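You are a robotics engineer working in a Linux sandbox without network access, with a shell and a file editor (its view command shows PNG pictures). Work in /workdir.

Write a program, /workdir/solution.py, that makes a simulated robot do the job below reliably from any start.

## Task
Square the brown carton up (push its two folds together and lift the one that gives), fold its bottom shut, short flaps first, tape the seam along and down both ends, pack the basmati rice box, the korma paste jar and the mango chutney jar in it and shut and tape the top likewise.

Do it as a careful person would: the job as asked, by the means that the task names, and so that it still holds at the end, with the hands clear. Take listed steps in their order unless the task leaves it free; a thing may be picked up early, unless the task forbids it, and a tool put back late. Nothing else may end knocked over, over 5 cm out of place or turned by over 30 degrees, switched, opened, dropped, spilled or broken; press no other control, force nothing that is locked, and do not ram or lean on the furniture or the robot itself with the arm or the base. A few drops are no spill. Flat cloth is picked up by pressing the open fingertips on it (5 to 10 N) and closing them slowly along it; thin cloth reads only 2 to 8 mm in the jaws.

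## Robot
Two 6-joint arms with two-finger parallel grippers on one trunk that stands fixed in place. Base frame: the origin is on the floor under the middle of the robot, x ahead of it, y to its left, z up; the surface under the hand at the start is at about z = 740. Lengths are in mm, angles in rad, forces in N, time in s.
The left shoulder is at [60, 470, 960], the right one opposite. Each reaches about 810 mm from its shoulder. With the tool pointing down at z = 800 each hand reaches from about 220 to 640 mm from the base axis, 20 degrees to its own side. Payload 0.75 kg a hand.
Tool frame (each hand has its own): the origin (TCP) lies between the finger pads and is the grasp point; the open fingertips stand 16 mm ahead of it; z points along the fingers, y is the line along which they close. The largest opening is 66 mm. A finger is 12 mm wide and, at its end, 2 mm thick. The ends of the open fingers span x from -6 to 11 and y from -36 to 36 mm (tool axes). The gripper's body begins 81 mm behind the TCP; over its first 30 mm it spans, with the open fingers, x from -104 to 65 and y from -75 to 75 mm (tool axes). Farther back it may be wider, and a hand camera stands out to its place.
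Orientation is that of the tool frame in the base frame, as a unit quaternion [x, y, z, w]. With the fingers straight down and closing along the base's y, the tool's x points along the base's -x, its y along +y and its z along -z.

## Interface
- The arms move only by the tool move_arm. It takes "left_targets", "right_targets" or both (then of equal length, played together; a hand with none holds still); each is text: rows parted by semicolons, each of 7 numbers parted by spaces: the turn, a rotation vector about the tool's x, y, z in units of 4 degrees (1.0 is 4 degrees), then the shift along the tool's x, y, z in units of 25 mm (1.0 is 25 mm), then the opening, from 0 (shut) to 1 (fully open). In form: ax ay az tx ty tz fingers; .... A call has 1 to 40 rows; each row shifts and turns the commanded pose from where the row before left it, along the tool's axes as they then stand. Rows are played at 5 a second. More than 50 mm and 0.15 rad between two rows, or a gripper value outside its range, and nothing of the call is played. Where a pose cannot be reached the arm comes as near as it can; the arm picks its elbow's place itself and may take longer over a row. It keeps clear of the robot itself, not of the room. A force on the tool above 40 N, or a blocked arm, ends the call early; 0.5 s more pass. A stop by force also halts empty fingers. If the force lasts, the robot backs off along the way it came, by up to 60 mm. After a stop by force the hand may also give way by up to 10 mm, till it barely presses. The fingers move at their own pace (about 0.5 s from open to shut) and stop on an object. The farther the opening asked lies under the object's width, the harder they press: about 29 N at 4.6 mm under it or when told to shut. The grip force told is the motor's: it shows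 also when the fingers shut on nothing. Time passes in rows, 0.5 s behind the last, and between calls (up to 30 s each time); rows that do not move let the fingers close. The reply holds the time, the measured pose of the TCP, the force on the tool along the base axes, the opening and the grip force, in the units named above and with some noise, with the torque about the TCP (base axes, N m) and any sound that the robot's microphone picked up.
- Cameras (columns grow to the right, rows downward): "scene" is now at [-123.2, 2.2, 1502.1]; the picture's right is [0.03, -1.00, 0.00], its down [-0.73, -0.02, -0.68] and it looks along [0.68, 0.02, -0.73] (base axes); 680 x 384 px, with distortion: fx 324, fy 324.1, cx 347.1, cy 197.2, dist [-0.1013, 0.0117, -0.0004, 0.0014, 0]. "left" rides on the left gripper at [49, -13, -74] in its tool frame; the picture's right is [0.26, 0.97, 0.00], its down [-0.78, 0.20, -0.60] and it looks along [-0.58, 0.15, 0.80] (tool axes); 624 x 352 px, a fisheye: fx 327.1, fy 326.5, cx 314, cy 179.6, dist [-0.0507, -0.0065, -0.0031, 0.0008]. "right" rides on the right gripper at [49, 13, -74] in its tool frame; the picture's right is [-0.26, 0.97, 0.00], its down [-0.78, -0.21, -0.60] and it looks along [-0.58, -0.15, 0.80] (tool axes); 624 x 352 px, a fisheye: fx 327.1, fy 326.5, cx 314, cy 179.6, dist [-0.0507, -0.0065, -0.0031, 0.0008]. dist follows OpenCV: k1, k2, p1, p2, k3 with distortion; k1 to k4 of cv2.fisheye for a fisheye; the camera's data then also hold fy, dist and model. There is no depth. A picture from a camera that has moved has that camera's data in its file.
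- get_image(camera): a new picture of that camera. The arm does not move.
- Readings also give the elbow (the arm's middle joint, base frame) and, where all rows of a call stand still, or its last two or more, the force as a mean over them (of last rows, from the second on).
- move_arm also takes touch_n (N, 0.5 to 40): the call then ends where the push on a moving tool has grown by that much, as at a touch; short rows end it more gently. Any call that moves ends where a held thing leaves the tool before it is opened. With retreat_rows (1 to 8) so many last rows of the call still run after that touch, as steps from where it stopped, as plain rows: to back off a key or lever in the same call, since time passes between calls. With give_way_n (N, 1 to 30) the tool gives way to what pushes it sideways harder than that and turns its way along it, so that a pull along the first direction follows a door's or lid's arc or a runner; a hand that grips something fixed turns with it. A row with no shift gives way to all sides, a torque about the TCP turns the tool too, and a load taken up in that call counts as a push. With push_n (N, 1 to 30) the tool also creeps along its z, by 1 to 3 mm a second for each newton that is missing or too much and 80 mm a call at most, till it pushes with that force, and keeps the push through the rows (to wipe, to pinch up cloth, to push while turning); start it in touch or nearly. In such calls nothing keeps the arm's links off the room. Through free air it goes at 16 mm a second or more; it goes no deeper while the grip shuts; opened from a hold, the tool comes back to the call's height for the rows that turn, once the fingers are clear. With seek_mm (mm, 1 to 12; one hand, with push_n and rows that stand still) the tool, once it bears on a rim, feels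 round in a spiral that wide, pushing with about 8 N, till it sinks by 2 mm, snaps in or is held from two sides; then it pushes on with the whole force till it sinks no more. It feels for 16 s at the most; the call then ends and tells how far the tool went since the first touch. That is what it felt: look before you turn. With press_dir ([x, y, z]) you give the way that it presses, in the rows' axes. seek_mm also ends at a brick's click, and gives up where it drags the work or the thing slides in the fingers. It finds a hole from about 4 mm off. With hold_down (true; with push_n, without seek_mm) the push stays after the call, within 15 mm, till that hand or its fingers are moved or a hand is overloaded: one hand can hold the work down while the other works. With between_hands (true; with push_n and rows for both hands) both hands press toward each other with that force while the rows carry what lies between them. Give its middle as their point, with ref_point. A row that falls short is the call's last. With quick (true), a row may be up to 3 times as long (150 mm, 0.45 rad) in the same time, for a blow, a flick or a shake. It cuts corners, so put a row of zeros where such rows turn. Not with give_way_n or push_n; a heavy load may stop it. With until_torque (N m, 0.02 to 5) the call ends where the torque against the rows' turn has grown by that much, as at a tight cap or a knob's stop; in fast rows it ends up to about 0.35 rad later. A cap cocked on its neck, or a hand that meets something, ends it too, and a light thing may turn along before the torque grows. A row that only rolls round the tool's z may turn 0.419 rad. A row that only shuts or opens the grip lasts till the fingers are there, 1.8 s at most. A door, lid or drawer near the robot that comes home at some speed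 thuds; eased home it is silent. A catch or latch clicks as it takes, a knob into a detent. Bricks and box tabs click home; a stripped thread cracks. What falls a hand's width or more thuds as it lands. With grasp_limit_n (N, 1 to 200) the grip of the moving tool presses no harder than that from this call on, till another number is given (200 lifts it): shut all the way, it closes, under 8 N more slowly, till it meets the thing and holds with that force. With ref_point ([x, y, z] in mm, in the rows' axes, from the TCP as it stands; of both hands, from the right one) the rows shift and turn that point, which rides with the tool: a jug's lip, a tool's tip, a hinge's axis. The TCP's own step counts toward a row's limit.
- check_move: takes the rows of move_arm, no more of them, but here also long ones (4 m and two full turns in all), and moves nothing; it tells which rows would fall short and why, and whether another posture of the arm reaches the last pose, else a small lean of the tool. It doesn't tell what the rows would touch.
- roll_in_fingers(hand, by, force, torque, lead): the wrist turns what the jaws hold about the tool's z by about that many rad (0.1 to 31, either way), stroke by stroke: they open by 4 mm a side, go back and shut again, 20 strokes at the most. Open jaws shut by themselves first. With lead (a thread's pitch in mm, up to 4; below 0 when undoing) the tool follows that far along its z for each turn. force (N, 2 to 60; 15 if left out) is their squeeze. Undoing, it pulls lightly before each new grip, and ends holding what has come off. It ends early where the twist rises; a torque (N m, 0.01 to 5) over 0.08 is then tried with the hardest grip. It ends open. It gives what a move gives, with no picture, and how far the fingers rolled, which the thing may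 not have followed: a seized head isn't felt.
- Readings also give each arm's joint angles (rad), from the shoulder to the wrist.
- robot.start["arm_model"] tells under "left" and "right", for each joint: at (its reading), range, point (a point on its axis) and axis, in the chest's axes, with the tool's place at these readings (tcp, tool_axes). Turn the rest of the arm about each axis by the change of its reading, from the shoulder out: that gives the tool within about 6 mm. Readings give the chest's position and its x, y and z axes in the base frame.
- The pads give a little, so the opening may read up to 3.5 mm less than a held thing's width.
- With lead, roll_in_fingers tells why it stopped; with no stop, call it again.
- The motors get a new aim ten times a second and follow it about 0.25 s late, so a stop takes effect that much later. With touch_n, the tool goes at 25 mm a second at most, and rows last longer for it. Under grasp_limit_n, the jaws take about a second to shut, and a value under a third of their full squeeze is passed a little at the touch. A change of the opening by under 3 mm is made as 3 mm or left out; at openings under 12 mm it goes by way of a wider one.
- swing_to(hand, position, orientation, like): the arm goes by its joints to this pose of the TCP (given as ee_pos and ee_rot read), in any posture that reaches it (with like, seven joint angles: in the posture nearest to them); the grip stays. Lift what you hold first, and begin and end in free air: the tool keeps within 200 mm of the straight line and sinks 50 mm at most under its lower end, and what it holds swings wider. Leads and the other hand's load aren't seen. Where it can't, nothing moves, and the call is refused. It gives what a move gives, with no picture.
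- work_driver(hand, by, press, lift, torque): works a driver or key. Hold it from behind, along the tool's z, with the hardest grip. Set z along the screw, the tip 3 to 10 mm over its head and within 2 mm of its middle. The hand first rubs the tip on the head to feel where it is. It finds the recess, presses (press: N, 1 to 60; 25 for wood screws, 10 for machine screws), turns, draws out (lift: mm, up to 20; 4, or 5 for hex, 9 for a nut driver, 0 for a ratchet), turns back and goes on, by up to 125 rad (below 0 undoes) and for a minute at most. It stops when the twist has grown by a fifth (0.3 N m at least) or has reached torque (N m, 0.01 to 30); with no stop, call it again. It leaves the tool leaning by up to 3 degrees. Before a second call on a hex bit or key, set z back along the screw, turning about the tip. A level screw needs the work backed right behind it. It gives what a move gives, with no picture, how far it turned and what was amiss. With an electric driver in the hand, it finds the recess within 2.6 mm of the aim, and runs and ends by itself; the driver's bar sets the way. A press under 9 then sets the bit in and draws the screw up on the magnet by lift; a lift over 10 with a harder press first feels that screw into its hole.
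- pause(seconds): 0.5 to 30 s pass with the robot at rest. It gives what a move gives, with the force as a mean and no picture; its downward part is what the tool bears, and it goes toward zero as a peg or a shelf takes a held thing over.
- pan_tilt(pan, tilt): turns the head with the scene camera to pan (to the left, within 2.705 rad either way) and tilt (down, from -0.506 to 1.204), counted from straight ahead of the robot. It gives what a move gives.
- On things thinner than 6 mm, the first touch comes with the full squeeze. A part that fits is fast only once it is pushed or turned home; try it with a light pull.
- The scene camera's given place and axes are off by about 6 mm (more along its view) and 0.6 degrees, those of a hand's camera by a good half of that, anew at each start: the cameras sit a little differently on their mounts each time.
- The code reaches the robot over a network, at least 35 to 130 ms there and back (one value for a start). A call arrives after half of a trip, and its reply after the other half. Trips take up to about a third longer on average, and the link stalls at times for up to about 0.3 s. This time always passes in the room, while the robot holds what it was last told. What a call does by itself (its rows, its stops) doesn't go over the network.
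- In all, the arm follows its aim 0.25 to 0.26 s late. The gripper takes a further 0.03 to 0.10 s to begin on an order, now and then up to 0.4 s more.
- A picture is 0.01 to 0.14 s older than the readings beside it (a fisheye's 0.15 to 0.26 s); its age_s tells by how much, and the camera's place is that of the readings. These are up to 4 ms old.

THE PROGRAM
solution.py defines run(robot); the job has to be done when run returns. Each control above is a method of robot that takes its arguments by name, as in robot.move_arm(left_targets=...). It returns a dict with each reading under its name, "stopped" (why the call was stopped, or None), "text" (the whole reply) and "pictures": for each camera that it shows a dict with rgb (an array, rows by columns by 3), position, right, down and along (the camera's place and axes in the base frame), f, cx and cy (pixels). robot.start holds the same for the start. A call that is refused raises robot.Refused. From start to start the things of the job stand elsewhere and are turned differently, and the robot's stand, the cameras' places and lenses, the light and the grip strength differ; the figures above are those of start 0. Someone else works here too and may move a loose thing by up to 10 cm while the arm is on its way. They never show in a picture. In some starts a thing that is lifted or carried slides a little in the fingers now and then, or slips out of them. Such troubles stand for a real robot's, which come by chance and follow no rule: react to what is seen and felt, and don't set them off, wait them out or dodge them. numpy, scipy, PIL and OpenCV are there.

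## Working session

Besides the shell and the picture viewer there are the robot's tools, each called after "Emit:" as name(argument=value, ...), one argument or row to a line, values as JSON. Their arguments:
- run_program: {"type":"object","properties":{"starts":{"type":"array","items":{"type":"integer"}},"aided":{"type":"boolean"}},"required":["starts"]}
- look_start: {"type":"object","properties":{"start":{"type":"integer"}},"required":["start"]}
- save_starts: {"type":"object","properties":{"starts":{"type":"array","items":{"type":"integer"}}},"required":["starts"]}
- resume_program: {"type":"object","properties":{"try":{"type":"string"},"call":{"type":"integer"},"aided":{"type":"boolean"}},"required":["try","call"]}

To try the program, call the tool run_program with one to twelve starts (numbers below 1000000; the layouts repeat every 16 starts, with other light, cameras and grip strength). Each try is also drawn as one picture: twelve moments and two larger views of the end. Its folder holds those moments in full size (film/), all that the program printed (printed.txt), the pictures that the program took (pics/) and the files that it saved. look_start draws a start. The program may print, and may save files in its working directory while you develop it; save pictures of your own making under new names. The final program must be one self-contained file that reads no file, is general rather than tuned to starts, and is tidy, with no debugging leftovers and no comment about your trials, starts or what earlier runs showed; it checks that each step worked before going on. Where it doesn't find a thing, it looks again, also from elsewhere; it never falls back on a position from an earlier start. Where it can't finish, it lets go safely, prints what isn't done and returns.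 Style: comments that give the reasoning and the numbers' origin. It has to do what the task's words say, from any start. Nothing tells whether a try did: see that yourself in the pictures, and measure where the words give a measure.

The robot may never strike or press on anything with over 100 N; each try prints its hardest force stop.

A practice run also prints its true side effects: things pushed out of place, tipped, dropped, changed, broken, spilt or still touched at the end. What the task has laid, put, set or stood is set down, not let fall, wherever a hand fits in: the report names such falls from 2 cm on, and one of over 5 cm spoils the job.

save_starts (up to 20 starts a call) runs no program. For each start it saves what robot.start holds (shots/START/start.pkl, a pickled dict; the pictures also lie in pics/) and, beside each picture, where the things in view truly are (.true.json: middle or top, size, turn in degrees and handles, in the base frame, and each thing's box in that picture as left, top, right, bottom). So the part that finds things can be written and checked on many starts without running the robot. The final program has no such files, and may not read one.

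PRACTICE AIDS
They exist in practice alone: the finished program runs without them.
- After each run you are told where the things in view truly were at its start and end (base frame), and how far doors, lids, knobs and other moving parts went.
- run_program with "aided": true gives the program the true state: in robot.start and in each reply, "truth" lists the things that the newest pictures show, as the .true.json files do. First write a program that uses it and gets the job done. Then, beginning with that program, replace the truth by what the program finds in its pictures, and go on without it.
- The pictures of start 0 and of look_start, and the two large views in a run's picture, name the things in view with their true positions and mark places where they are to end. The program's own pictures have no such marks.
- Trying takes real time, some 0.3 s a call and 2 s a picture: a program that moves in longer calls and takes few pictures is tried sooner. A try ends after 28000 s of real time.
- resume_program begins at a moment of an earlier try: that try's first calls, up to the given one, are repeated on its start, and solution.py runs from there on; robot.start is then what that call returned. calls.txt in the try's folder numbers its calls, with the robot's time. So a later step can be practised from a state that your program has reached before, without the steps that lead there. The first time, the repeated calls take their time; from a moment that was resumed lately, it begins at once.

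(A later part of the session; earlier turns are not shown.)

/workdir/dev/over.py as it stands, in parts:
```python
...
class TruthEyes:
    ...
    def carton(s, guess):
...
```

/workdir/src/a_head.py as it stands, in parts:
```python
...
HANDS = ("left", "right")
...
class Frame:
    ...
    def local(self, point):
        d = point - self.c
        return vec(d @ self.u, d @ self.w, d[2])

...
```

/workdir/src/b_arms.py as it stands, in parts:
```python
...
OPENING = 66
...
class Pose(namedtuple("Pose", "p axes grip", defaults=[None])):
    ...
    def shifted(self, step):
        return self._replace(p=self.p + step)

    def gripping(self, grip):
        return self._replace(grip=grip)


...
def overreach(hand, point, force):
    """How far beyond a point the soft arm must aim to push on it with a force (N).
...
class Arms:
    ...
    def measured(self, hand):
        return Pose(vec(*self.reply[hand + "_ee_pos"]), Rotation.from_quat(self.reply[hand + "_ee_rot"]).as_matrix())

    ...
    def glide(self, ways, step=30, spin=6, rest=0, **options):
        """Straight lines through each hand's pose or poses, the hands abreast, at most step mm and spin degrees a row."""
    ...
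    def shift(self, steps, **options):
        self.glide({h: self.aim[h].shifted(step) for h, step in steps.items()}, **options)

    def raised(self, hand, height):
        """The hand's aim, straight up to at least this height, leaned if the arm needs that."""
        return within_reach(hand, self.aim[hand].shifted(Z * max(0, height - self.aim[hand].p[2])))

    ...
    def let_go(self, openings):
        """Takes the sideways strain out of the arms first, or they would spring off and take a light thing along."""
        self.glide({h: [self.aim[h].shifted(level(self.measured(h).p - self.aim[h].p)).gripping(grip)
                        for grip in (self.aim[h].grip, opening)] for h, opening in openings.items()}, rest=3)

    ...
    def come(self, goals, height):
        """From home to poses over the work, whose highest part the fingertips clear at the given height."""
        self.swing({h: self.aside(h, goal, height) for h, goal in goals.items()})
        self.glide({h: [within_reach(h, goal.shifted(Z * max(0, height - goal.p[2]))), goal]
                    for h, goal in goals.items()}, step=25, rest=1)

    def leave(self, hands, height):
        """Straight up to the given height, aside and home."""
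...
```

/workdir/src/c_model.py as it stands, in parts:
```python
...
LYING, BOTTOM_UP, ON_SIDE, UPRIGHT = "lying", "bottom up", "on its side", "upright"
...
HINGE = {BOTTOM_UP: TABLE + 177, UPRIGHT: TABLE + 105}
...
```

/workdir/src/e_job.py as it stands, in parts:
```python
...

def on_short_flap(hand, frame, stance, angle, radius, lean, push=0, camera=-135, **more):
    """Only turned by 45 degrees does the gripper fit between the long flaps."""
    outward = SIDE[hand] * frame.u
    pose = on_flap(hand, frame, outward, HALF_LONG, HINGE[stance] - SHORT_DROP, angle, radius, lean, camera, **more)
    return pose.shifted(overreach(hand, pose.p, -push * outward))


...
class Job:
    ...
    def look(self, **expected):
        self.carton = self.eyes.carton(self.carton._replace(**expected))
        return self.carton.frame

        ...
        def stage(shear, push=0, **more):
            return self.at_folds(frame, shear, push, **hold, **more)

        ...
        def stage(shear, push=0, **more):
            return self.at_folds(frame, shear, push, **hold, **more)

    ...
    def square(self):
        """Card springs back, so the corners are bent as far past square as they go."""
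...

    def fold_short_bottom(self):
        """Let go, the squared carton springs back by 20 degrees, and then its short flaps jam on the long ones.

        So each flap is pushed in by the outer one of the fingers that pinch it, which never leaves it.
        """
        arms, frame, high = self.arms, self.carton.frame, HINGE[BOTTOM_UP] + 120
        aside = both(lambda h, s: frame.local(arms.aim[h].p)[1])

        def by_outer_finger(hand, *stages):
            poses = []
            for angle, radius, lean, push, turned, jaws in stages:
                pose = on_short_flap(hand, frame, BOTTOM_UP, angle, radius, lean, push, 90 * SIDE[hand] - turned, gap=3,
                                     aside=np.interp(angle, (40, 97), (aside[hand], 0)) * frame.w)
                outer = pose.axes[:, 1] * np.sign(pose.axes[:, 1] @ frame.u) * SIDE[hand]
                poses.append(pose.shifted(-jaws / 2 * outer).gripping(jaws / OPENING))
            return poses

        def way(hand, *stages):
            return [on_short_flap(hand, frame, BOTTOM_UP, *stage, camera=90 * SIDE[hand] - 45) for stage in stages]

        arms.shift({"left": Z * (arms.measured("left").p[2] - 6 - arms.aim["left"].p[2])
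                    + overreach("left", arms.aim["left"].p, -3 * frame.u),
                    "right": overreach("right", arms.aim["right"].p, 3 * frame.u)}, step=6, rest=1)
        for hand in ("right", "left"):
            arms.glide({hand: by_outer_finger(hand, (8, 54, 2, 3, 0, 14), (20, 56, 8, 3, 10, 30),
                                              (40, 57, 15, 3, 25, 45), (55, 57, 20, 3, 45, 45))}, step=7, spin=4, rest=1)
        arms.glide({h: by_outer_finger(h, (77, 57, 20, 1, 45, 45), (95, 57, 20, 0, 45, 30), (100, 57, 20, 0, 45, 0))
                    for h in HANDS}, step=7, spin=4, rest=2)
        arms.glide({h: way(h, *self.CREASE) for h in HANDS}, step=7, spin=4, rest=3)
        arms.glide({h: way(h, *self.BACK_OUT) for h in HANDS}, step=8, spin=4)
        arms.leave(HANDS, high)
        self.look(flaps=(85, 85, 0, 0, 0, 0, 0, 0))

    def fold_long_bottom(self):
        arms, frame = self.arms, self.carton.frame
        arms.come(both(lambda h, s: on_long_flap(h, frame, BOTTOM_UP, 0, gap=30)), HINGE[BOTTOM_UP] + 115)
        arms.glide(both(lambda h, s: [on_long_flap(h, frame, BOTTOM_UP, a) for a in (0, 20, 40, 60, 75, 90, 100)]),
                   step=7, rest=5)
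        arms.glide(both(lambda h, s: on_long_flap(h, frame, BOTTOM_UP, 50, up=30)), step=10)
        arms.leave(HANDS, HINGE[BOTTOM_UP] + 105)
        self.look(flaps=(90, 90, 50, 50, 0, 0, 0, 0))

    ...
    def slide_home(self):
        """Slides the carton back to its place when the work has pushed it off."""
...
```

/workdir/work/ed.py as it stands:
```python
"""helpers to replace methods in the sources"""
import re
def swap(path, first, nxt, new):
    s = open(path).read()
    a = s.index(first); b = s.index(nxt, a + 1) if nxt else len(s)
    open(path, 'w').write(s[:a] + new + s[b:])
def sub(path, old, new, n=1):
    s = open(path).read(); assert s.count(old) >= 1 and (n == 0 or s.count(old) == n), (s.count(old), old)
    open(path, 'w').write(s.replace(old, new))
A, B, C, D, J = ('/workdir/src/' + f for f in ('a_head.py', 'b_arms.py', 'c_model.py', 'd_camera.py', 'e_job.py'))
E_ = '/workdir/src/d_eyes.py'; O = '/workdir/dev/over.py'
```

```bash
cd /workdir && ./st; for s in 10 11 12 13 15; do echo "# $s"; ./sl $s 3 7 | grep 'bottom up\|lying\|^==' | cut -c1-100; done; ./sl 10 6 6 | cut -c1-150;  ./sl 12 6 6 | cut -c1-150
```

```text
## 109_start10 == 6 fold_short_bottom @100 t=158 real 245
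<run_path>.Setback: stopped in row 7 (left hand): the force on the tool passed its limit at 48 N (the readings are from after the stop); the commanded
## 109_start11 == done @ 155 real 434
## 109_start12 == 6 fold_short_bottom @108 t=180 real 283
<run_path>.Setback: stopped in row 12 (left hand): the force on the tool passed its limit at 40 N (the readings are from after the stop); the commande
## 109_start13 == done @ 119 real 333
## 109_start15 == 7 fold_long_bottom @136 t=230 real 387
<run_path>.Setback: the left arm cannot follow its way to [325. -21. 926.]
# 10
== 3 open_up @49 t=68 real 98
 [52] lying [416.7 -55.3] psi -0.3 sh 2 flaps [0 0 0 0 0 0 0 0] tilt 0 z 742 
 [68] lying [420. -29.3] psi -2.1 sh 34 flaps [0 0 0 0 0 0 0 0] tilt 0 z 742 
 [74] lying [420.1 -29.1] psi -1.9 sh 34 flaps [0 0 0 0 0 0 0 0] tilt 0 z 742 
== 4 stand_up @74 t=108 real 163
 [92] bottom up [343.6 -69.7] psi 3.3 sh 40 flaps [0 0 0 1 -1 0 2 1] tilt 0 z 866 
== 5 square @92 t=138 real 209
 [100] bottom up [344.5 -52.8] psi 57.4 sh 90 flaps [0 3 -1 0 -1 -2 0 2] tilt 0 z 866 
== 6 fold_short_bottom @100 t=158 real 245
# 11
== 3 open_up @83 t=132 real 187
 [86] lying [410.4 -91.3] psi 4.8 sh 2 flaps [0 0 0 0 0 0 0 0] tilt 0 z 742 
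 [101] lying [406.8 -69.9] psi 4.0 sh 34 flaps [0 0 0 0 0 0 0 0] tilt 0 z 742 
 [107] lying [407. -70.2] psi 4.0 sh 34 flaps [0 0 0 0 0 0 0 0] tilt 0 z 742 
== 4 stand_up @107 t=173 real 250
 [127] bottom up [332.5 -11.8] psi -6.0 sh 43 flaps [0 0 0 -1 -1 1 1 0] tilt 0 z 866 
== 5 square @127 t=203 real 300
 [135] bottom up [340.5 -53.3] psi 55.9 sh 91 flaps [1 -3 0 -1 -1 -1 1 1] tilt 0 z 866 
 [137] bottom up [341.3 -51.2] psi 58.2 sh 90 flaps [1 -3 0 -1 -1 -1 0 2] tilt 0 z 866 
== 6 fold_short_bottom @137 t=224 real 349
 [147] bottom up [338.4 -51.1] psi 61.3 sh 90 flaps [86 82 -1 0 -1 -1 1 2] tilt 0 z 866 
== 7 fold_long_bottom @147 t=251 real 404
 [155] bottom up [329.7 -57.7] psi 65.8 sh 91 flaps [87 87 47 46 -1 -1 1 -1] tilt 0 z 866 
== done @ 155 real 434
# 12
== 3 open_up @59 t=91 real 137
 [62] lying [426.6 -98.9] psi -3.2 sh 2 flaps [0 0 0 0 0 0 0 0] tilt 0 z 742 
 [77] lying [430.9 -77.9] psi -3.6 sh 34 flaps [0 0 0 0 0 0 0 0] tilt 0 z 742 
 [81] lying [431.3 -78.4] psi -3.7 sh 34 flaps [0 0 0 0 0 0 0 0] tilt 0 z 742 
== 4 stand_up @81 t=130 real 198
 [100] bottom up [342.1 -38.6] psi -0.7 sh 43 flaps [0 0 0 -1 -1 0 2 0] tilt 0 z 866 
== 5 square @100 t=162 real 244
 [108] bottom up [346.8 -56.5] psi 56.5 sh 90 flaps [-1 0 0 -1 -1 0 -1 2] tilt 0 z 866 
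== 6 fold_short_bottom @108 t=180 real 283
# 13
== 3 open_up @48 t=67 real 102
 [51] lying [416.7 -52. ] psi -0.1 sh 2 flaps [0 0 0 0 0 0 0 0] tilt 0 z 742 
 [67] lying [421.4 -28. ] psi -0.7 sh 34 flaps [0 0 0 0 0 0 0 0] tilt 0 z 742 
 [73] lying [421.3 -28.1] psi -0.8 sh 34 flaps [0 0 0 0 0 0 0 0] tilt 1 z 742 
== 4 stand_up @73 t=108 real 168
 [91] bottom up [344.8 -48.4] psi -1.0 sh 42 flaps [0 0 0 -1 0 0 1 0] tilt 0 z 866 
== 5 square @91 t=140 real 215
 [99] bottom up [339.8 -51. ] psi 58.2 sh 88 flaps [1 0 0 -1 0 -1 -1 5] tilt 0 z 866 
== 6 fold_short_bottom @99 t=159 real 251
 [109] bottom up [337.5 -47.2] psi 56.1 sh 89 flaps [86 85 -1 0 0 -1 1 1] tilt 0 z 866 
== 7 fold_long_bottom @109 t=186 real 301
== done @ 119 real 333
# 15
== 3 open_up @75 t=114 real 176
 [78] lying [422.8 -96.8] psi -0.9 sh 2 flaps [0 0 0 0 0 0 0 0] tilt 0 z 742 
 [93] lying [421. -76.9] psi -1.2 sh 34 flaps [0 0 0 0 0 0 0 0] tilt 0 z 742 
 [98] lying [420.8 -77.3] psi -1.2 sh 34 flaps [0 0 0 0 0 0 0 0] tilt 0 z 742 
== 4 stand_up @98 t=154 real 243
 [114] bottom up [346.6 -58.3] psi -0.3 sh 40 flaps [0 0 0 1 -1 0 1 0] tilt 0 z 866 
== 5 square @114 t=182 real 288
 [122] bottom up [343.8 -56.9] psi 61.2 sh 84 flaps [-3 4 -2 1 -1 0 0 10] tilt 1 z 867 
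 [124] bottom up [343.4 -55.7] psi 61.0 sh 86 flaps [-4 3 -2 1 -1 0 0 10] tilt 0 z 866 
 [126] bottom up [341.5 -52.2] psi 58.7 sh 90 flaps [-4 3 -2 1 -1 0 -1 9] tilt 0 z 866 
== 6 fold_short_bottom @126 t=203 real 335
 [136] bottom up [338.9 -49.1] psi 66.0 sh 89 flaps [88 86 -1 -2 -1 0 1 1] tilt 0 z 866 
== 7 fold_long_bottom @136 t=230 real 387
== 6 fold_short_bottom @100 t=158 real 245
 [101] l [251 7 972] e[-4 -1 6] F[-1 -2 19] w2.5 | r [435 -112 978] e[7 -10 -3] F[-7 -10 3] w2.5 | (344,-53) 58 lw=89 rbf=3
 [102] r [405 -74 965] e[13 -12 -4] F[-6 -13 0] w46.4 | (342,-52) 60 t1 ftf=2 lbf=2 lw=88 rbf=58
 [103] l [279 -38 964] e[-16 -3 -5] F[-4 -2 14] w46.4 | (369,-75) 60 bbf=-9 ftf=3 lbf=14 lw=85 rbf=70
 >>[104] stopped in row 7 (left hand): the force on the tool passed its limit at 48 N (the readings are from after the stop); the commanded pose is no
 [104] l [274 -44 967] e[-21 -22 46] F[-6 14 -3] w38.2 | r [414 -88 957] e[20 -4 36] F[-8 -7 -3] w29.9 | (376,-81) 61 bbf=-9 ftf=4 lbf=2 lw=86 rbf=75
 for h in HANDS}, step=7, spin=4, rest=2)
<run_path>.Setback: stopped in row 7 (left hand): the force on the tool passed its limit at 48 N (the readings are from after the stop); the commanded
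== 6 fold_short_bottom @108 t=180 real 283
 [109] l [252 7 976] e[-2 -1 6] F[-4 4 14] w2.6 | r [442 -118 979] e[15 -16 -2] F[-9 -15 2] w2.3 | (347,-57) 57 lw=89
 [110] r [406 -76 963] e[11 -12 -5] F[-5 -9 -1] w44.9 | (344,-58) 59 t1 btf=-2 ftf=2 lbf=2 lw=88 rbf=57
 [111] l [300 -37 950] e[3 1 -19] F[7 -14 0] w45.5 | (392,-92) 59 bbf=-2 lw=82 rbf=30
 [112] l [306 -30 926] e[8 -6 5] F[8 -17 8] w3.6 | r [389 -81 914] e[-7 8 -7] F[9 12 7] | (381,-131) 38 t9 bbf=-10 lbf=-6 lw=68 rbf=29
 >>[113] stopped in row 12 (left hand): the force on the tool passed its limit at 40 N (the readings are from after the stop); the commanded pose is n
 [113] l [301 -7 926] e[51 -11 43] F[-5 12 -1] w2.6 | r [410 -86 894] e[-35 37 12] F[4 5 0] | (373,-108) 36 t10 bbf=-6 btf=4 fbf=-2 lbf=3 lw=66 rbf=20
<run_path>.Setback: stopped in row 12 (left hand): the force on the tool passed its limit at 40 N (the readings are from after the stop); the commande
```

```bash
cd /workdir && cat > /tmp/e1.py <<'E'
exec(open('/workdir/work/ed.py').read())
sub(J, '''def on_short_flap(hand, frame, stance, angle, radius, lean, push=0, camera=-135, **more):''', '''def on_short_flap(hand, frame, stance, angle, radius, lean, push=0, camera=-135, **more):''')
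swap(J, '    def fold_short_bottom', '    def fold_long_bottom', '''    def fold_short_bottom(self):
        """Let go, the squared carton springs back by some 10 degrees, and then its short flaps jam on the long ones.

        So the left hand presses it on the table, while the outer one of the right fingers pushes
        the right flap far enough in to keep it square.
        """
        arms, frame, high = self.arms, self.carton.frame, HINGE[BOTTOM_UP] + 120
        aside = frame.local(arms.aim["right"].p)[1]

        def way(hand, *stages, **more):
            return [on_short_flap(hand, frame, BOTTOM_UP, *stage, **more) for stage in stages]

        def by_outer_finger(*stages):
            poses = []
            for jaws, *stage in stages:
                pose, = way("right", stage, gap=3, aside=np.interp(stage[0], (40, 95), (aside, 0)) * frame.w)
                inward = pose.axes[:, 1] * np.sign(pose.axes[:, 1] @ frame.u)
                poses.append(pose.shifted(jaws / 2 * inward).gripping(jaws / OPENING))
            return poses

        arms.shift({"left": Z * (arms.measured("left").p[2] - 6 - arms.aim["left"].p[2])
                    + overreach("left", arms.aim["left"].p, -3 * frame.u),
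                    "right": overreach("right", arms.aim["right"].p, 3 * frame.u)}, step=6, rest=1)
        arms.glide({"right": by_outer_finger((14, 8, 54, 2, 3, -90), (30, 20, 56, 8, 3, -100), (45, 40, 57, 15, 3, -115),
                                             (45, 53, 56, 20, 3))}, step=7, spin=4, rest=1)
        arms.let_go({"left": 0.6})
        arms.glide({"left": arms.raised("left", high)}, step=14)
        # Once it is let go, the right flap's spring pushes the light carton some 25 mm toward the left hand.
        arms.come({"left": way("left", (0, 64, 20), gap=48)[0]}, high)
        arms.glide({"left": way("left", *self.FOLD_IN)}, step=7, rest=1)
        arms.glide({"left": way("left", *self.FOLD_DOWN, (100, 57, 20)),
                    "right": by_outer_finger((45, 77, 57, 20, 1), (30, 95, 57, 20), (0, 100, 57, 20))}, step=7, spin=4, rest=2)
        arms.glide({h: way(h, *self.CREASE) for h in HANDS}, step=7, spin=4, rest=3)
        arms.glide({h: way(h, *self.BACK_OUT) for h in HANDS}, step=8, spin=4)
        arms.leave(HANDS, high)
        self.look(flaps=(85, 85, 0, 0, 0, 0, 0, 0))

''')
sub(J, '''    def fold_long_bottom(self):
''', '''    def fold_long_bottom(self):
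        self.slide_home()
''')
E
python3 /tmp/e1.py && ./bld && python3 work/dry2.py 2 9 13 | grep -v 'star\|span\|does not open\|\]0\|\]90\|\]135'
```

```text
(no output)
```

Emit:
run_program(
  starts=[16,17,20,22,23,26,28,31],
  aided=true,
)

```text
start 16: the program ran to its end; ended at 55 s after 38 calls; force stops 0; side effects: none; picture: runs/110_start16/film.png
truly, at the start (base frame, mm): brown carton middle [405.0, -145.0, 742.0], turned -99.0 degrees; basmati rice box middle [599.0, 146.0, 773.0], turned 169.0 degrees; brown carton inside top [361.0, -138.0, 818.0], turned -99.0 degrees; korma paste jar middle [384.0, 104.0, 773.0], turned -155.0 degrees; mango chutney jar middle [480.0, 38.0, 773.0], turned 110.0 degrees; lid middle [384.0, 104.0, 802.0], turned -155.0 degrees; lid middle [480.0, 38.0, 802.0], turned 110.0 degrees; brown carton left bottom flap middle [326.0, -97.0, 748.0], turned to 0.0 degrees (shut 90.0, open 0.0); brown carton front bottom flap middle [317.0, -131.0, 742.0], turned to 0.0 degrees (shut 90.0, open 0.0); brown carton left wall middle [410.0, -111.0, 748.0], turned to 2.0 degrees (shut 90.0, open 0.0); brown carton back bottom flap middle [293.0, -279.0, 751.0], turned to 0.0 degrees (shut 90.0, open 0.0); brown carton back wall middle [380.0, -293.0, 751.0], turned to 178.0 degrees (shut 90.0, open 0.0); gold star middle [445.0, 295.0, 777.0], turned -90.0 degrees; brown carton left top flap middle [494.0, -124.0, 748.0], turned to 0.0 degrees (shut 90.0, open 0.0); brown carton front top flap middle [492.0, -160.0, 742.0], turned to 0.0 degrees (shut 90.0, open 0.0); brown carton back top flap middle [468.0, -308.0, 751.0], turned to 0.0 degrees (shut 90.0, open 0.0)
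truly, at the end (base frame, mm): brown carton middle [405.0, -145.0, 742.0], turned -99.0 degrees; basmati rice box middle [599.0, 146.0, 773.0], turned 169.0 degrees; brown carton inside top [361.0, -138.0, 818.0], turned -99.0 degrees; korma paste jar middle [481.0, 179.0, 773.0], turned -141.0 degrees; mango chutney jar middle [470.0, 36.0, 773.0], turned 116.0 degrees; lid middle [470.0, 36.0, 802.0], turned 116.0 degrees; lid middle [481.0, 179.0, 802.0], turned -141.0 degrees; brown carton left wall middle [410.0, -111.0, 748.0], turned to 2.0 degrees (shut 90.0, open 0.0); brown carton left top flap middle [494.0, -124.0, 748.0], turned to 0.0 degrees (shut 90.0, open 0.0); brown carton left bottom flap middle [326.0, -97.0, 748.0], turned to 0.0 degrees (shut 90.0, open 0.0); brown carton front top flap middle [492.0, -160.0, 742.0], turned to 0.0 degrees (shut 90.0, open 0.0); brown carton front bottom flap middle [317.0, -131.0, 742.0], turned to 0.0 degrees (shut 90.0, open 0.0); gold star middle [445.0, 295.0, 777.0], turned -90.0 degrees; red candle middle [532.0, 323.0, 773.0], turned 90.0 degrees; carton leaflet middle [699.0, -169.0, 873.0], turned -84.0 degrees; white candle middle [577.0, 323.0, 773.0], turned 90.0 degrees
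truly, parts that move: brown carton left bottom flap turns from 90 (shut) to 0 (open) degrees: 0 at the start, 0 to 0 on the way, 0 at the end; brown carton front bottom flap turns from 90 (shut) to 0 (open) degrees: 0 at the start, 0 to 0 on the way, 0 at the end; brown carton left wall turns from 90 (shut) to 0 (open) degrees: 2 at the start, 2 to 2 on the way, 2 at the end; brown carton back bottom flap turns from 90 (shut) to 0 (open) degrees: 0 at the start, 0 to 0 on the way, 0 at the end; brown carton back wall turns from 90 (shut) to 0 (open) degrees: 178 at the start, 178 to 178 on the way, 178 at the end; brown carton left top flap turns from 90 (shut) to 0 (open) degrees: 0 at the start, 0 to 0 on the way, 0 at the end; brown carton front top flap turns from 90 (shut) to 0 (open) degrees: 0 at the start, 0 to 0 on the way, 0 at the end; brown carton back top flap turns from 90 (shut) to 0 (open) degrees: 0 at the start, 0 to 0 on the way, 0 at the end

start 17: the program ran to its end; ended at 163 s after 107 calls; force stops 0; side effects: none; picture: runs/110_start17/film.png
truly, at the start (base frame, mm): brown carton middle [393.0, -140.0, 742.0], turned -100.0 degrees; basmati rice box middle [548.0, 122.0, 773.0], turned -7.0 degrees; brown carton inside top [349.0, -133.0, 818.0], turned -100.0 degrees; korma paste jar middle [419.0, 52.0, 773.0], turned 98.0 degrees; mango chutney jar middle [389.0, 157.0, 773.0], turned 29.0 degrees; lid middle [389.0, 157.0, 802.0], turned 29.0 degrees; lid middle [419.0, 52.0, 802.0], turned 98.0 degrees; brown carton left wall middle [399.0, -106.0, 748.0], turned to 2.0 degrees (shut 90.0, open 0.0); brown carton back wall middle [368.0, -288.0, 751.0], turned to 178.0 degrees (shut 90.0, open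 0.0); brown carton front bottom flap middle [305.0, -126.0, 742.0], turned to 0.0 degrees (shut 90.0, open 0.0); brown carton left bottom flap middle [315.0, -92.0, 748.0], turned to 0.0 degrees (shut 90.0, open 0.0); brown carton back bottom flap middle [280.0, -273.0, 751.0], turned to 0.0 degrees (shut 90.0, open 0.0); brown carton front top flap middle [480.0, -155.0, 742.0], turned to 0.0 degrees (shut 90.0, open 0.0); brown carton left top flap middle [482.0, -120.0, 748.0], turned to 0.0 degrees (shut 90.0, open 0.0); brown carton back top flap middle [455.0, -303.0, 751.0], turned to 0.0 degrees (shut 90.0, open 0.0); carton leaflet middle [647.0, -166.0, 873.0], turned -87.0 degrees
truly, at the end (base frame, mm): brown carton middle [409.0, -73.0, 742.0], turned -96.0 degrees; basmati rice box middle [528.0, 178.0, 773.0], turned -90.0 degrees; brown carton inside top [365.0, -69.0, 818.0], turned -96.0 degrees; korma paste jar middle [447.0, 230.0, 773.0], turned 118.0 degrees; mango chutney jar middle [273.0, 185.0, 773.0], turned 20.0 degrees; brown carton back bottom flap middle [305.0, -214.0, 752.0], turned to 0.0 degrees (shut 90.0, open 0.0); brown carton right bottom flap middle [306.0, -249.0, 745.0], turned to -0.0 degrees (shut 90.0, open 0.0); brown carton back wall middle [394.0, -223.0, 752.0], turned to 177.7 degrees (shut 90.0, open 0.0); brown carton front bottom flap middle [321.0, -64.0, 742.0], turned to 0.0 degrees (shut 90.0, open 0.0); brown carton left bottom flap middle [328.0, -30.0, 749.0], turned to 0.0 degrees (shut 90.0, open 0.0); brown carton back top flap middle [482.0, -232.0, 752.0], turned to 0.0 degrees (shut 90.0, open 0.0); brown carton left wall middle [412.0, -38.0, 749.0], turned to 2.3 degrees (shut 90.0, open 0.0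); brown carton front top flap middle [497.0, -82.0, 742.0], turned to 0.0 degrees (shut 90.0, open 0.0); brown carton left top flap middle [497.0, -47.0, 749.0], turned to 0.0 degrees (shut 90.0, open 0.0); wooden bead middle [330.0, 468.0, 752.0], turned 90.0 degrees; wooden bead middle [330.0, 530.0, 752.0], turned 90.0 degrees
truly, parts that move: brown carton left wall turns from 90 (shut) to 0 (open) degrees: 2 at the start, 2 to 2.6 on the way, 2.3 at the end; brown carton back wall turns from 90 (shut) to 0 (open) degrees: 178 at the start, 177.4 to 178 on the way, 177.7 at the end; brown carton front bottom flap turns from 90 (shut) to 0 (open) degrees: 0 at the start, 0 to 0 on the way, 0 at the end; brown carton left bottom flap turns from 90 (shut) to 0 (open) degrees: 0 at the start, 0 to 0 on the way, 0 at the end; brown carton back bottom flap turns from 90 (shut) to 0 (open) degrees: 0 at the start, 0 to 0 on the way, 0 at the end; brown carton front top flap turns from 90 (shut) to 0 (open) degrees: 0 at the start, -0.2 to 0 on the way, 0 at the end; brown carton left top flap turns from 90 (shut) to 0 (open) degrees: 0 at the start, 0 to 0 on the way, 0 at the end; brown carton back top flap turns from 90 (shut) to 0 (open) degrees: 0 at the start, 0 to 0 on the way, 0 at the end

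start 20: the program ran to its end; ended at 862 s after 426 calls; force stops 0; side effects: none; picture: runs/110_start20/film.png
truly, at the start (base frame, mm): brown carton middle [416.0, -123.0, 742.0], turned -95.0 degrees; basmati rice box middle [575.0, 154.0, 773.0], turned -12.0 degrees; brown carton inside top [372.0, -119.0, 818.0], turned -95.0 degrees; korma paste jar middle [304.0, 58.0, 773.0], turned 22.0 degrees; mango chutney jar middle [403.0, 205.0, 773.0], turned -109.0 degrees; lid middle [304.0, 58.0, 802.0], turned 22.0 degrees; lid middle [403.0, 205.0, 802.0], turned -109.0 degrees; brown carton back wall middle [403.0, -273.0, 751.0], turned to 178.0 degrees (shut 90.0, open 0.0); brown carton back bottom flap middle [314.0, -265.0, 751.0], turned to 0.0 degrees (shut 90.0, open 0.0); brown carton front bottom flap middle [328.0, -115.0, 742.0], turned to 0.0 degrees (shut 90.0, open 0.0); brown carton left wall middle [419.0, -88.0, 748.0], turned to 2.0 degrees (shut 90.0, open 0.0); brown carton left bottom flap middle [335.0, -81.0, 748.0], turned to 0.0 degrees (shut 90.0, open 0.0); brown carton back top flap middle [491.0, -280.0, 751.0], turned to 0.0 degrees (shut 90.0, open 0.0); brown carton front top flap middle [505.0, -131.0, 742.0], turned to 0.0 degrees (shut 90.0, open 0.0); brown carton left top flap middle [504.0, -96.0, 748.0], turned to 0.0 degrees (shut 90.0, open 0.0); gold star middle [395.0, 345.0, 777.0], turned -90.0 degrees
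truly, at the end (base frame, mm): brown carton middle [385.0, 17.0, 792.0], turned -29.0 degrees; wooden bead middle [330.0, 468.0, 752.0], turned 90.0 degrees; wooden bead middle [330.0, 530.0, 752.0], turned 90.0 degrees; wooden bead middle [330.0, 406.0, 752.0], turned 90.0 degrees; red tape gun middle [405.0, -515.0, 769.0], turned 15.0 degrees; wooden bead middle [392.0, 499.0, 752.0], turned 90.0 degrees; wooden bead middle [392.0, 437.0, 752.0], turned 90.0 degrees; gold star middle [395.0, 345.0, 777.0], turned -90.0 degrees; white candle middle [482.0, 463.0, 773.0], turned 90.0 degrees; red candle middle [482.0, 508.0, 773.0], turned 90.0 degrees; white candle middle [482.0, 418.0, 773.0], turned 90.0 degrees; red candle middle [482.0, 373.0, 773.0], turned 90.0 degrees; red candle middle [527.0, 463.0, 773.0], turned 90.0 degrees; red candle middle [527.0, 508.0, 773.0], turned 90.0 degrees; white candle middle [527.0, 418.0, 773.0], turned 90.0 degrees; candle holder middle [505.0, 440.0, 748.0], turned -90.0 degrees
truly, parts that move: brown carton back wall turns from 90 (shut) to 0 (open) degrees: 178 at the start, 45 to 178 on the way, 89.9 at the end; brown carton back bottom flap turns from 90 (shut) to 0 (open) degrees: 0 at the start, -2.7 to 90.3 on the way, 90 at the end; brown carton front bottom flap turns from 90 (shut) to 0 (open) degrees: 0 at the start, -2.3 to 90.3 on the way, 90 at the end; brown carton left wall turns from 90 (shut) to 0 (open) degrees: 2 at the start, 2 to 135 on the way, 90.1 at the end; brown carton left bottom flap turns from 90 (shut) to 0 (open) degrees: 0 at the start, 0 to 150.4 on the way, 89.8 at the end; brown carton back top flap turns from 90 (shut) to 0 (open) degrees: 0 at the start, -80.7 to 90.3 on the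 way, 90.2 at the end; brown carton front top flap turns from 90 (shut) to 0 (open) degrees: 0 at the start, -80.4 to 90.3 on the way, 89.9 at the end; brown carton left top flap turns from 90 (shut) to 0 (open) degrees: 0 at the start, -72.8 to 109.2 on the way, 89.9 at the end

start 22: the program ran to its end; ended at 312 s after 162 calls; force stops 0; side effects: none; picture: runs/110_start22/film.png
truly, at the start (base frame, mm): brown carton middle [445.0, -205.0, 742.0], turned -90.0 degrees; basmati rice box middle [490.0, -28.0, 773.0], turned -100.0 degrees; brown carton inside top [400.0, -205.0, 818.0], turned -90.0 degrees; korma paste jar middle [604.0, 99.0, 773.0], turned 142.0 degrees; mango chutney jar middle [493.0, 167.0, 773.0], turned 62.0 degrees; brown carton left bottom flap middle [360.0, -170.0, 748.0], turned to 0.0 degrees (shut 90.0, open 0.0); brown carton front bottom flap middle [356.0, -205.0, 742.0], turned to 0.0 degrees (shut 90.0, open 0.0); lid middle [493.0, 167.0, 802.0], turned 62.0 degrees; brown carton left wall middle [445.0, -170.0, 748.0], turned to 2.0 degrees (shut 90.0, open 0.0); brown carton back bottom flap middle [356.0, -355.0, 751.0], turned to 0.0 degrees (shut 90.0, open 0.0); gold star middle [445.0, 245.0, 777.0], turned -90.0 degrees; brown carton left top flap middle [530.0, -170.0, 748.0], turned to 0.0 degrees (shut 90.0, open 0.0); wooden bead middle [380.0, 306.0, 752.0], turned 90.0 degrees; brown carton back wall middle [445.0, -355.0, 751.0], turned to 178.0 degrees (shut 90.0, open 0.0); brown carton front top flap middle [534.0, -205.0, 742.0], turned to 0.0 degrees (shut 90.0, open 0.0); lid middle [604.0, 99.0, 802.0], turned 142.0 degrees
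truly, at the end (base frame, mm): brown carton middle [399.0, -21.0, 866.0], turned 5.0 degrees; basmati rice box middle [284.0, 241.0, 773.0], turned 95.0 degrees; brown carton inside top [393.0, 55.0, 911.0], turned 5.0 degrees; korma paste jar middle [360.0, 234.0, 773.0], turned -163.0 degrees; mango chutney jar middle [493.0, 169.0, 773.0], turned 61.0 degrees; wooden bead middle [380.0, 430.0, 752.0], turned 90.0 degrees; wooden bead middle [380.0, 368.0, 752.0], turned 90.0 degrees; wooden bead middle [442.0, 399.0, 752.0], turned 90.0 degrees; lid middle [360.0, 234.0, 802.0], turned -163.0 degrees; wooden bead middle [380.0, 306.0, 752.0], turned 90.0 degrees; wooden bead middle [442.0, 337.0, 752.0], turned 90.0 degrees; brown carton back bottom flap middle [393.0, 133.0, 955.0], turned to -1.4 degrees (shut 90.0, open 0.0); red tape gun middle [454.0, -621.0, 769.0], turned 10.0 degrees; red candle middle [532.0, 408.0, 773.0], turned 90.0 degrees; red tree stand middle [485.0, 610.0, 855.0], turned -90.0 degrees; white candle middle [532.0, 363.0, 773.0], turned 90.0 degrees
truly, parts that move: brown carton left bottom flap turns from 90 (shut) to 0 (open) degrees: 0 at the start, -1.9 to 151 on the way, 89.5 at the end; brown carton front bottom flap turns from 90 (shut) to 0 (open) degrees: 0 at the start, -1.6 to 1.5 on the way, 1.4 at the end; brown carton left wall turns from 90 (shut) to 0 (open) degrees: 2 at the start, 2 to 135 on the way, 87.4 at the end; brown carton back bottom flap turns from 90 (shut) to 0 (open) degrees: 0 at the start, -3.6 to 2.9 on the way, -1.4 at the end; brown carton left top flap turns from 90 (shut) to 0 (open) degrees: 0 at the start, -0.5 to 0 on the way, -0.5 at the end; brown carton back wall turns from 90 (shut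) to 0 (open) degrees: 178 at the start, 45 to 178 on the way, 92.6 at the end; brown carton front top flap turns from 90 (shut) to 0 (open) degrees: 0 at the start, -1.6 to 8.7 on the way, -0.3 at the end; brown carton back top flap turns from 90 (shut) to 0 (open) degrees: 0 at the start, -2.1 to 5.1 on the way, 1 at the end

start 23: the program ran to its end; ended at 312 s after 173 calls; force stops 0; side effects: none; picture: runs/110_start23/film.png
truly, at the start (base frame, mm): brown carton middle [395.0, -205.0, 742.0], turned -90.0 degrees; basmati rice box middle [560.0, 41.0, 773.0], turned 42.0 degrees; brown carton inside top [350.0, -205.0, 818.0], turned -90.0 degrees; korma paste jar middle [353.0, 42.0, 773.0], turned 1.0 degrees; mango chutney jar middle [447.0, 156.0, 773.0], turned -149.0 degrees; lid middle [353.0, 42.0, 802.0], turned 1.0 degrees; lid middle [447.0, 156.0, 802.0], turned -149.0 degrees; brown carton left bottom flap middle [310.0, -170.0, 748.0], turned to 0.0 degrees (shut 90.0, open 0.0); brown carton front bottom flap middle [306.0, -205.0, 742.0], turned to 0.0 degrees (shut 90.0, open 0.0); brown carton left wall middle [395.0, -170.0, 748.0], turned to 2.0 degrees (shut 90.0, open 0.0); gold star middle [395.0, 245.0, 777.0], turned -90.0 degrees; brown carton left top flap middle [480.0, -170.0, 748.0], turned to 0.0 degrees (shut 90.0, open 0.0); brown carton back bottom flap middle [306.0, -355.0, 751.0], turned to 0.0 degrees (shut 90.0, open 0.0); brown carton front top flap middle [484.0, -205.0, 742.0], turned to 0.0 degrees (shut 90.0, open 0.0); brown carton back wall middle [395.0, -355.0, 751.0], turned to 178.0 degrees (shut 90.0, open 0.0); wooden bead middle [330.0, 306.0, 752.0], turned 90.0 degrees
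truly, at the end (base frame, mm): brown carton middle [400.0, -22.0, 866.0], turned 10.0 degrees; basmati rice box middle [240.0, 294.0, 773.0], turned -87.0 degrees; brown carton inside top [387.0, 53.0, 911.0], turned 10.0 degrees; korma paste jar middle [483.0, 176.0, 773.0], turned 14.0 degrees; mango chutney jar middle [275.0, 182.0, 773.0], turned -156.0 degrees; wooden bead middle [330.0, 430.0, 752.0], turned 90.0 degrees; wooden bead middle [330.0, 368.0, 752.0], turned 90.0 degrees; wooden bead middle [392.0, 399.0, 752.0], turned 90.0 degrees; wooden bead middle [392.0, 337.0, 752.0], turned 90.0 degrees; red candle middle [482.0, 408.0, 773.0], turned 90.0 degrees; wooden bead middle [330.0, 306.0, 752.0], turned 90.0 degrees; red tape gun middle [404.0, -621.0, 769.0], turned 10.0 degrees; red tree stand middle [435.0, 610.0, 855.0], turned -90.0 degrees; white candle middle [482.0, 363.0, 773.0], turned 90.0 degrees; brown carton back bottom flap middle [380.0, 131.0, 955.0], turned to -1.2 degrees (shut 90.0, open 0.0); red candle middle [527.0, 408.0, 773.0], turned 90.0 degrees
truly, parts that move: brown carton left bottom flap turns from 90 (shut) to 0 (open) degrees: 0 at the start, -1 to 149.9 on the way, 87.4 at the end; brown carton front bottom flap turns from 90 (shut) to 0 (open) degrees: 0 at the start, -1.5 to 5.6 on the way, 5.6 at the end; brown carton left wall turns from 90 (shut) to 0 (open) degrees: 2 at the start, 2 to 135 on the way, 87.4 at the end; brown carton left top flap turns from 90 (shut) to 0 (open) degrees: 0 at the start, -0.7 to 0 on the way, -0.7 at the end; brown carton back bottom flap turns from 90 (shut) to 0 (open) degrees: 0 at the start, -3.5 to 2.4 on the way, -1.2 at the end; brown carton front top flap turns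 from 90 (shut) to 0 (open) degrees: 0 at the start, -1.6 to 13.5 on the way, 0.9 at the end; brown carton back wall turns from 90 (shut) to 0 (open) degrees: 178 at the start, 45 to 178 on the way, 92.6 at the end; brown carton back top flap turns from 90 (shut) to 0 (open) degrees: 0 at the start, -2 to 4.7 on the way, 0.6 at the end

start 26: the program ran to its end; ended at 108 s after 78 calls; force stops 1, the hardest at 40 N; side effects: kit chutney/cap is still touched; picture: runs/110_start26/film.png
truly, at the start (base frame, mm): brown carton middle [445.0, -55.0, 742.0], turned -90.0 degrees; basmati rice box middle [572.0, 280.0, 773.0], turned 40.0 degrees; brown carton inside top [400.0, -55.0, 818.0], turned -90.0 degrees; korma paste jar middle [610.0, 165.0, 773.0], turned 123.0 degrees; mango chutney jar middle [447.0, 241.0, 773.0], turned -113.0 degrees; brown carton front bottom flap middle [356.0, -55.0, 742.0], turned to 0.0 degrees (shut 90.0, open 0.0); brown carton left bottom flap middle [360.0, -20.0, 748.0], turned to 0.0 degrees (shut 90.0, open 0.0); lid middle [447.0, 241.0, 802.0], turned -113.0 degrees; brown carton back bottom flap middle [356.0, -205.0, 751.0], turned to 0.0 degrees (shut 90.0, open 0.0); brown carton left wall middle [445.0, -20.0, 748.0], turned to 2.0 degrees (shut 90.0, open 0.0); brown carton back wall middle [445.0, -205.0, 751.0], turned to 178.0 degrees (shut 90.0, open 0.0); gold star middle [445.0, 395.0, 777.0], turned -90.0 degrees; lid middle [610.0, 165.0, 802.0], turned 123.0 degrees; brown carton left top flap middle [530.0, -20.0, 748.0], turned to 0.0 degrees (shut 90.0, open 0.0); brown carton front top flap middle [534.0, -55.0, 742.0], turned to 0.0 degrees (shut 90.0, open 0.0);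 brown carton back top flap middle [534.0, -205.0, 751.0], turned to 0.0 degrees (shut 90.0, open 0.0)
truly, at the end (base frame, mm): brown carton middle [422.0, -20.0, 742.0], turned -91.0 degrees; basmati rice box middle [572.0, 280.0, 773.0], turned 40.0 degrees; brown carton inside top [378.0, -19.0, 818.0], turned -91.0 degrees; korma paste jar middle [361.0, 230.0, 773.0], turned 116.0 degrees; mango chutney jar middle [449.0, 237.0, 776.0], turned -118.0 degrees; brown carton left wall middle [423.0, 16.0, 752.0], turned to 5.0 degrees (shut 90.0, open 0.0); brown carton right wall middle [420.0, -205.0, 748.0], turned to 5.0 degrees (shut 90.0, open 0.0); lid middle [451.0, 231.0, 805.0], turned -118.0 degrees; brown carton left top flap middle [508.0, 15.0, 752.0], turned to 0.0 degrees (shut 90.0, open 0.0); brown carton left bottom flap middle [338.0, 17.0, 752.0], turned to 0.0 degrees (shut 90.0, open 0.0); brown carton right bottom flap middle [335.0, -203.0, 748.0], turned to -0.0 degrees (shut 90.0, open 0.0); lid middle [361.0, 230.0, 802.0], turned 116.0 degrees; brown carton back wall middle [420.0, -169.0, 759.0], turned to 175.0 degrees (shut 90.0, open 0.0); brown carton front top flap middle [511.0, -21.0, 742.0], turned to 0.0 degrees (shut 90.0, open 0.0); red tape gun middle [454.0, -471.0, 769.0], turned 10.0 degrees; brown carton back bottom flap middle [332.0, -168.0, 759.0], turned to -0.0 degrees (shut 90.0, open 0.0)
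truly, parts that move: brown carton front bottom flap turns from 90 (shut) to 0 (open) degrees: 0 at the start, 0 to 0.2 on the way, 0.2 at the end; brown carton left bottom flap turns from 90 (shut) to 0 (open) degrees: 0 at the start, 0 to 0 on the way, 0 at the end; brown carton back bottom flap turns from 90 (shut) to 0 (open) degrees: 0 at the start, 0 to 0 on the way, -0 at the end; brown carton left wall turns from 90 (shut) to 0 (open) degrees: 2 at the start, 2 to 5 on the way, 5 at the end; brown carton back wall turns from 90 (shut) to 0 (open) degrees: 178 at the start, 175 to 178 on the way, 175 at the end; brown carton left top flap turns from 90 (shut) to 0 (open) degrees: 0 at the start, 0 to 0 on the way, 0 at the end; brown carton front top flap turns from 90 (shut) to 0 (open) degrees: 0 at the start, 0 to 0 on the way, 0 at the end; brown carton back top flap turns from 90 (shut) to 0 (open) degrees: 0 at the start, 0 to 0 on the way, 0 at the end

start 28: the program ran to its end; ended at 593 s after 310 calls; force stops 1, the hardest at 48 N; side effects: kit carton left top is still touched; kit carton right top is still touched; picture: runs/110_start28/film.png
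truly, at the start (base frame, mm): brown carton middle [445.0, -205.0, 742.0], turned -90.0 degrees; basmati rice box middle [308.0, 101.0, 773.0], turned 82.0 degrees; brown carton inside top [400.0, -205.0, 818.0], turned -90.0 degrees; korma paste jar middle [505.0, 160.0, 773.0], turned 32.0 degrees; mango chutney jar middle [455.0, 0.0, 773.0], turned -84.0 degrees; lid middle [455.0, 0.0, 802.0], turned -84.0 degrees; lid middle [505.0, 160.0, 802.0], turned 32.0 degrees; gold star middle [445.0, 245.0, 777.0], turned -90.0 degrees; brown carton left bottom flap middle [360.0, -170.0, 748.0], turned to 0.0 degrees (shut 90.0, open 0.0); wooden bead middle [380.0, 306.0, 752.0], turned 90.0 degrees; brown carton front bottom flap middle [356.0, -205.0, 742.0], turned to 0.0 degrees (shut 90.0, open 0.0); red candle middle [532.0, 273.0, 773.0], turned 90.0 degrees; brown carton left wall middle [445.0, -170.0, 748.0], turned to 2.0 degrees (shut 90.0, open 0.0); wooden bead middle [442.0, 337.0, 752.0], turned 90.0 degrees; brown carton back bottom flap middle [356.0, -355.0, 751.0], turned to 0.0 degrees (shut 90.0, open 0.0); wooden bead middle [380.0, 368.0, 752.0], turned 90.0 degrees
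truly, at the end (base frame, mm): brown carton middle [378.0, 10.0, 792.0], turned -32.0 degrees; basmati rice box middle [292.0, -19.0, 780.0], turned 57.0 degrees; brown carton inside top [338.0, -55.0, 748.0], turned -32.0 degrees; korma paste jar middle [341.0, -95.0, 779.0], turned -39.0 degrees; mango chutney jar middle [368.0, -27.0, 777.0], turned 17.0 degrees; brown carton right top flap middle [402.0, -95.0, 830.0], turned to 104.6 degrees (shut 90.0, open 0.0); brown carton left top flap middle [274.0, -15.0, 827.0], turned to 108.8 degrees (shut 90.0, open 0.0); lid middle [337.0, -93.0, 808.0], turned -39.0 degrees; brown carton right wall middle [433.0, -114.0, 792.0], turned to 89.8 degrees (shut 90.0, open 0.0); brown carton left wall middle [243.0, 4.0, 792.0], turned to 89.8 degrees (shut 90.0, open 0.0); lid middle [367.0, -27.0, 806.0], turned 17.0 degrees; brown carton left bottom flap middle [275.0, -16.0, 745.0], turned to 89.8 degrees (shut 90.0, open 0.0); brown carton right bottom flap middle [401.0, -94.0, 745.0], turned to 89.8 degrees (shut 90.0, open 0.0); brown carton front top flap middle [392.0, 32.0, 872.0], turned to -41.2 degrees (shut 90.0, open 0.0); brown carton front bottom flap middle [358.0, -22.0, 742.0], turned to 90.1 degrees (shut 90.0, open 0.0); brown carton back wall middle [298.0, -121.0, 792.0], turned to 90.2 degrees (shut 90.0, open 0.0)
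truly, parts that move: brown carton left bottom flap turns from 90 (shut) to 0 (open) degrees: 0 at the start, -1.3 to 148.1 on the way, 89.8 at the end; brown carton front bottom flap turns from 90 (shut) to 0 (open) degrees: 0 at the start, -3.2 to 90.3 on the way, 90.1 at the end; brown carton left wall turns from 90 (shut) to 0 (open) degrees: 2 at the start, 2 to 135 on the way, 89.8 at the end; brown carton back bottom flap turns from 90 (shut) to 0 (open) degrees: 0 at the start, -2.7 to 90.3 on the way, 90.1 at the end; brown carton back wall turns from 90 (shut) to 0 (open) degrees: 178 at the start, 45 to 178 on the way, 90.2 at the end; brown carton left top flap turns from 90 (shut) to 0 (open) degrees: 0 at the start, -75.9 to 108.8 on the way, 108.8 at the end; brown carton front top flap turns from 90 (shut) to 0 (open) degrees: 0 at the start, -81.5 to 12.2 on the way, -41.2 at the end; brown carton back top flap turns from 90 (shut) to 0 (open) degrees: 0 at the start, -81.9 to 5.2 on the way, -41.4 at the end

start 31: the program ran to its end; ended at 280 s after 150 calls; force stops 1, the hardest at 40 N; side effects: kit carton front bottom is still touched; picture: runs/110_start31/film.png
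truly, at the start (base frame, mm): brown carton middle [437.0, -145.0, 742.0], turned -89.0 degrees; basmati rice box middle [556.0, 176.0, 773.0], turned -138.0 degrees; brown carton inside top [392.0, -146.0, 818.0], turned -89.0 degrees; korma paste jar middle [387.0, 24.0, 773.0], turned 79.0 degrees; mango chutney jar middle [299.0, 35.0, 773.0], turned 11.0 degrees; lid middle [299.0, 35.0, 802.0], turned 11.0 degrees; lid middle [387.0, 24.0, 802.0], turned 79.0 degrees; brown carton front bottom flap middle [348.0, -146.0, 742.0], turned to 0.0 degrees (shut 90.0, open 0.0); brown carton back bottom flap middle [351.0, -296.0, 751.0], turned to 0.0 degrees (shut 90.0, open 0.0); brown carton left bottom flap middle [352.0, -111.0, 748.0], turned to 0.0 degrees (shut 90.0, open 0.0); brown carton back wall middle [439.0, -295.0, 751.0], turned to 178.0 degrees (shut 90.0, open 0.0); brown carton left wall middle [436.0, -110.0, 748.0], turned to 2.0 degrees (shut 90.0, open 0.0); gold star middle [445.0, 245.0, 777.0], turned -90.0 degrees; brown carton front top flap middle [526.0, -143.0, 742.0], turned to 0.0 degrees (shut 90.0, open 0.0); brown carton back top flap middle [528.0, -293.0, 751.0], turned to 0.0 degrees (shut 90.0, open 0.0); brown carton left top flap middle [521.0, -108.0, 748.0], turned to 0.0 degrees (shut 90.0, open 0.0)
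truly, at the end (base frame, mm): brown carton middle [400.0, -23.0, 866.0], turned 1.0 degrees; basmati rice box middle [535.0, 178.0, 773.0], turned 179.0 degrees; brown carton inside top [398.0, 54.0, 911.0], turned 1.0 degrees; korma paste jar middle [308.0, 298.0, 773.0], turned 94.0 degrees; mango chutney jar middle [298.0, 211.0, 773.0], turned 21.0 degrees; brown carton left wall middle [284.0, 51.0, 866.0], turned to 91.7 degrees (shut 90.0, open 0.0); brown carton front bottom flap middle [400.0, -18.0, 955.0], turned to 7.0 degrees (shut 90.0, open 0.0); brown carton left bottom flap middle [319.0, 53.0, 930.0], turned to 64.6 degrees (shut 90.0, open 0.0); brown carton right bottom flap middle [470.0, 55.0, 916.0], turned to 86.2 degrees (shut 90.0, open 0.0); brown carton right wall middle [508.0, 57.0, 866.0], turned to 91.7 degrees (shut 90.0, open 0.0); brown carton left top flap middle [284.0, 51.0, 781.0], turned to -0.7 degrees (shut 90.0, open 0.0); brown carton back bottom flap middle [392.0, 132.0, 955.0], turned to -1.4 degrees (shut 90.0, open 0.0); brown carton back wall middle [392.0, 131.0, 866.0], turned to 88.3 degrees (shut 90.0, open 0.0); brown carton right top flap middle [508.0, 57.0, 781.0], turned to 0.0 degrees (shut 90.0, open 0.0); lid middle [298.0, 211.0, 802.0], turned 21.0 degrees; brown carton front top flap middle [400.0, -25.0, 778.0], turned to -2.9 degrees (shut 90.0, open 0.0)
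truly, parts that move: brown carton front bottom flap turns from 90 (shut) to 0 (open) degrees: 0 at the start, -1.8 to 7.1 on the way, 7 at the end; brown carton back bottom flap turns from 90 (shut) to 0 (open) degrees: 0 at the start, -4.5 to 2.1 on the way, -1.4 at the end; brown carton left bottom flap turns from 90 (shut) to 0 (open) degrees: 0 at the start, -2.7 to 115.7 on the way, 64.6 at the end; brown carton back wall turns from 90 (shut) to 0 (open) degrees: 178 at the start, 45.4 to 178 on the way, 88.3 at the end; brown carton left wall turns from 90 (shut) to 0 (open) degrees: 2 at the start, 2 to 134.6 on the way, 91.7 at the end; brown carton front top flap turns from 90 (shut) to 0 (open) degrees: 0 at the start, -4.1 to 2.3 on the way, -2.9 at the end; brown carton back top flap turns from 90 (shut) to 0 (open) degrees: 0 at the start, -1.8 to 5.7 on the way, 0.8 at the end; brown carton left top flap turns from 90 (shut) to 0 (open) degrees: 0 at the start, -0.7 to 0 on the way, -0.7 at the end
```

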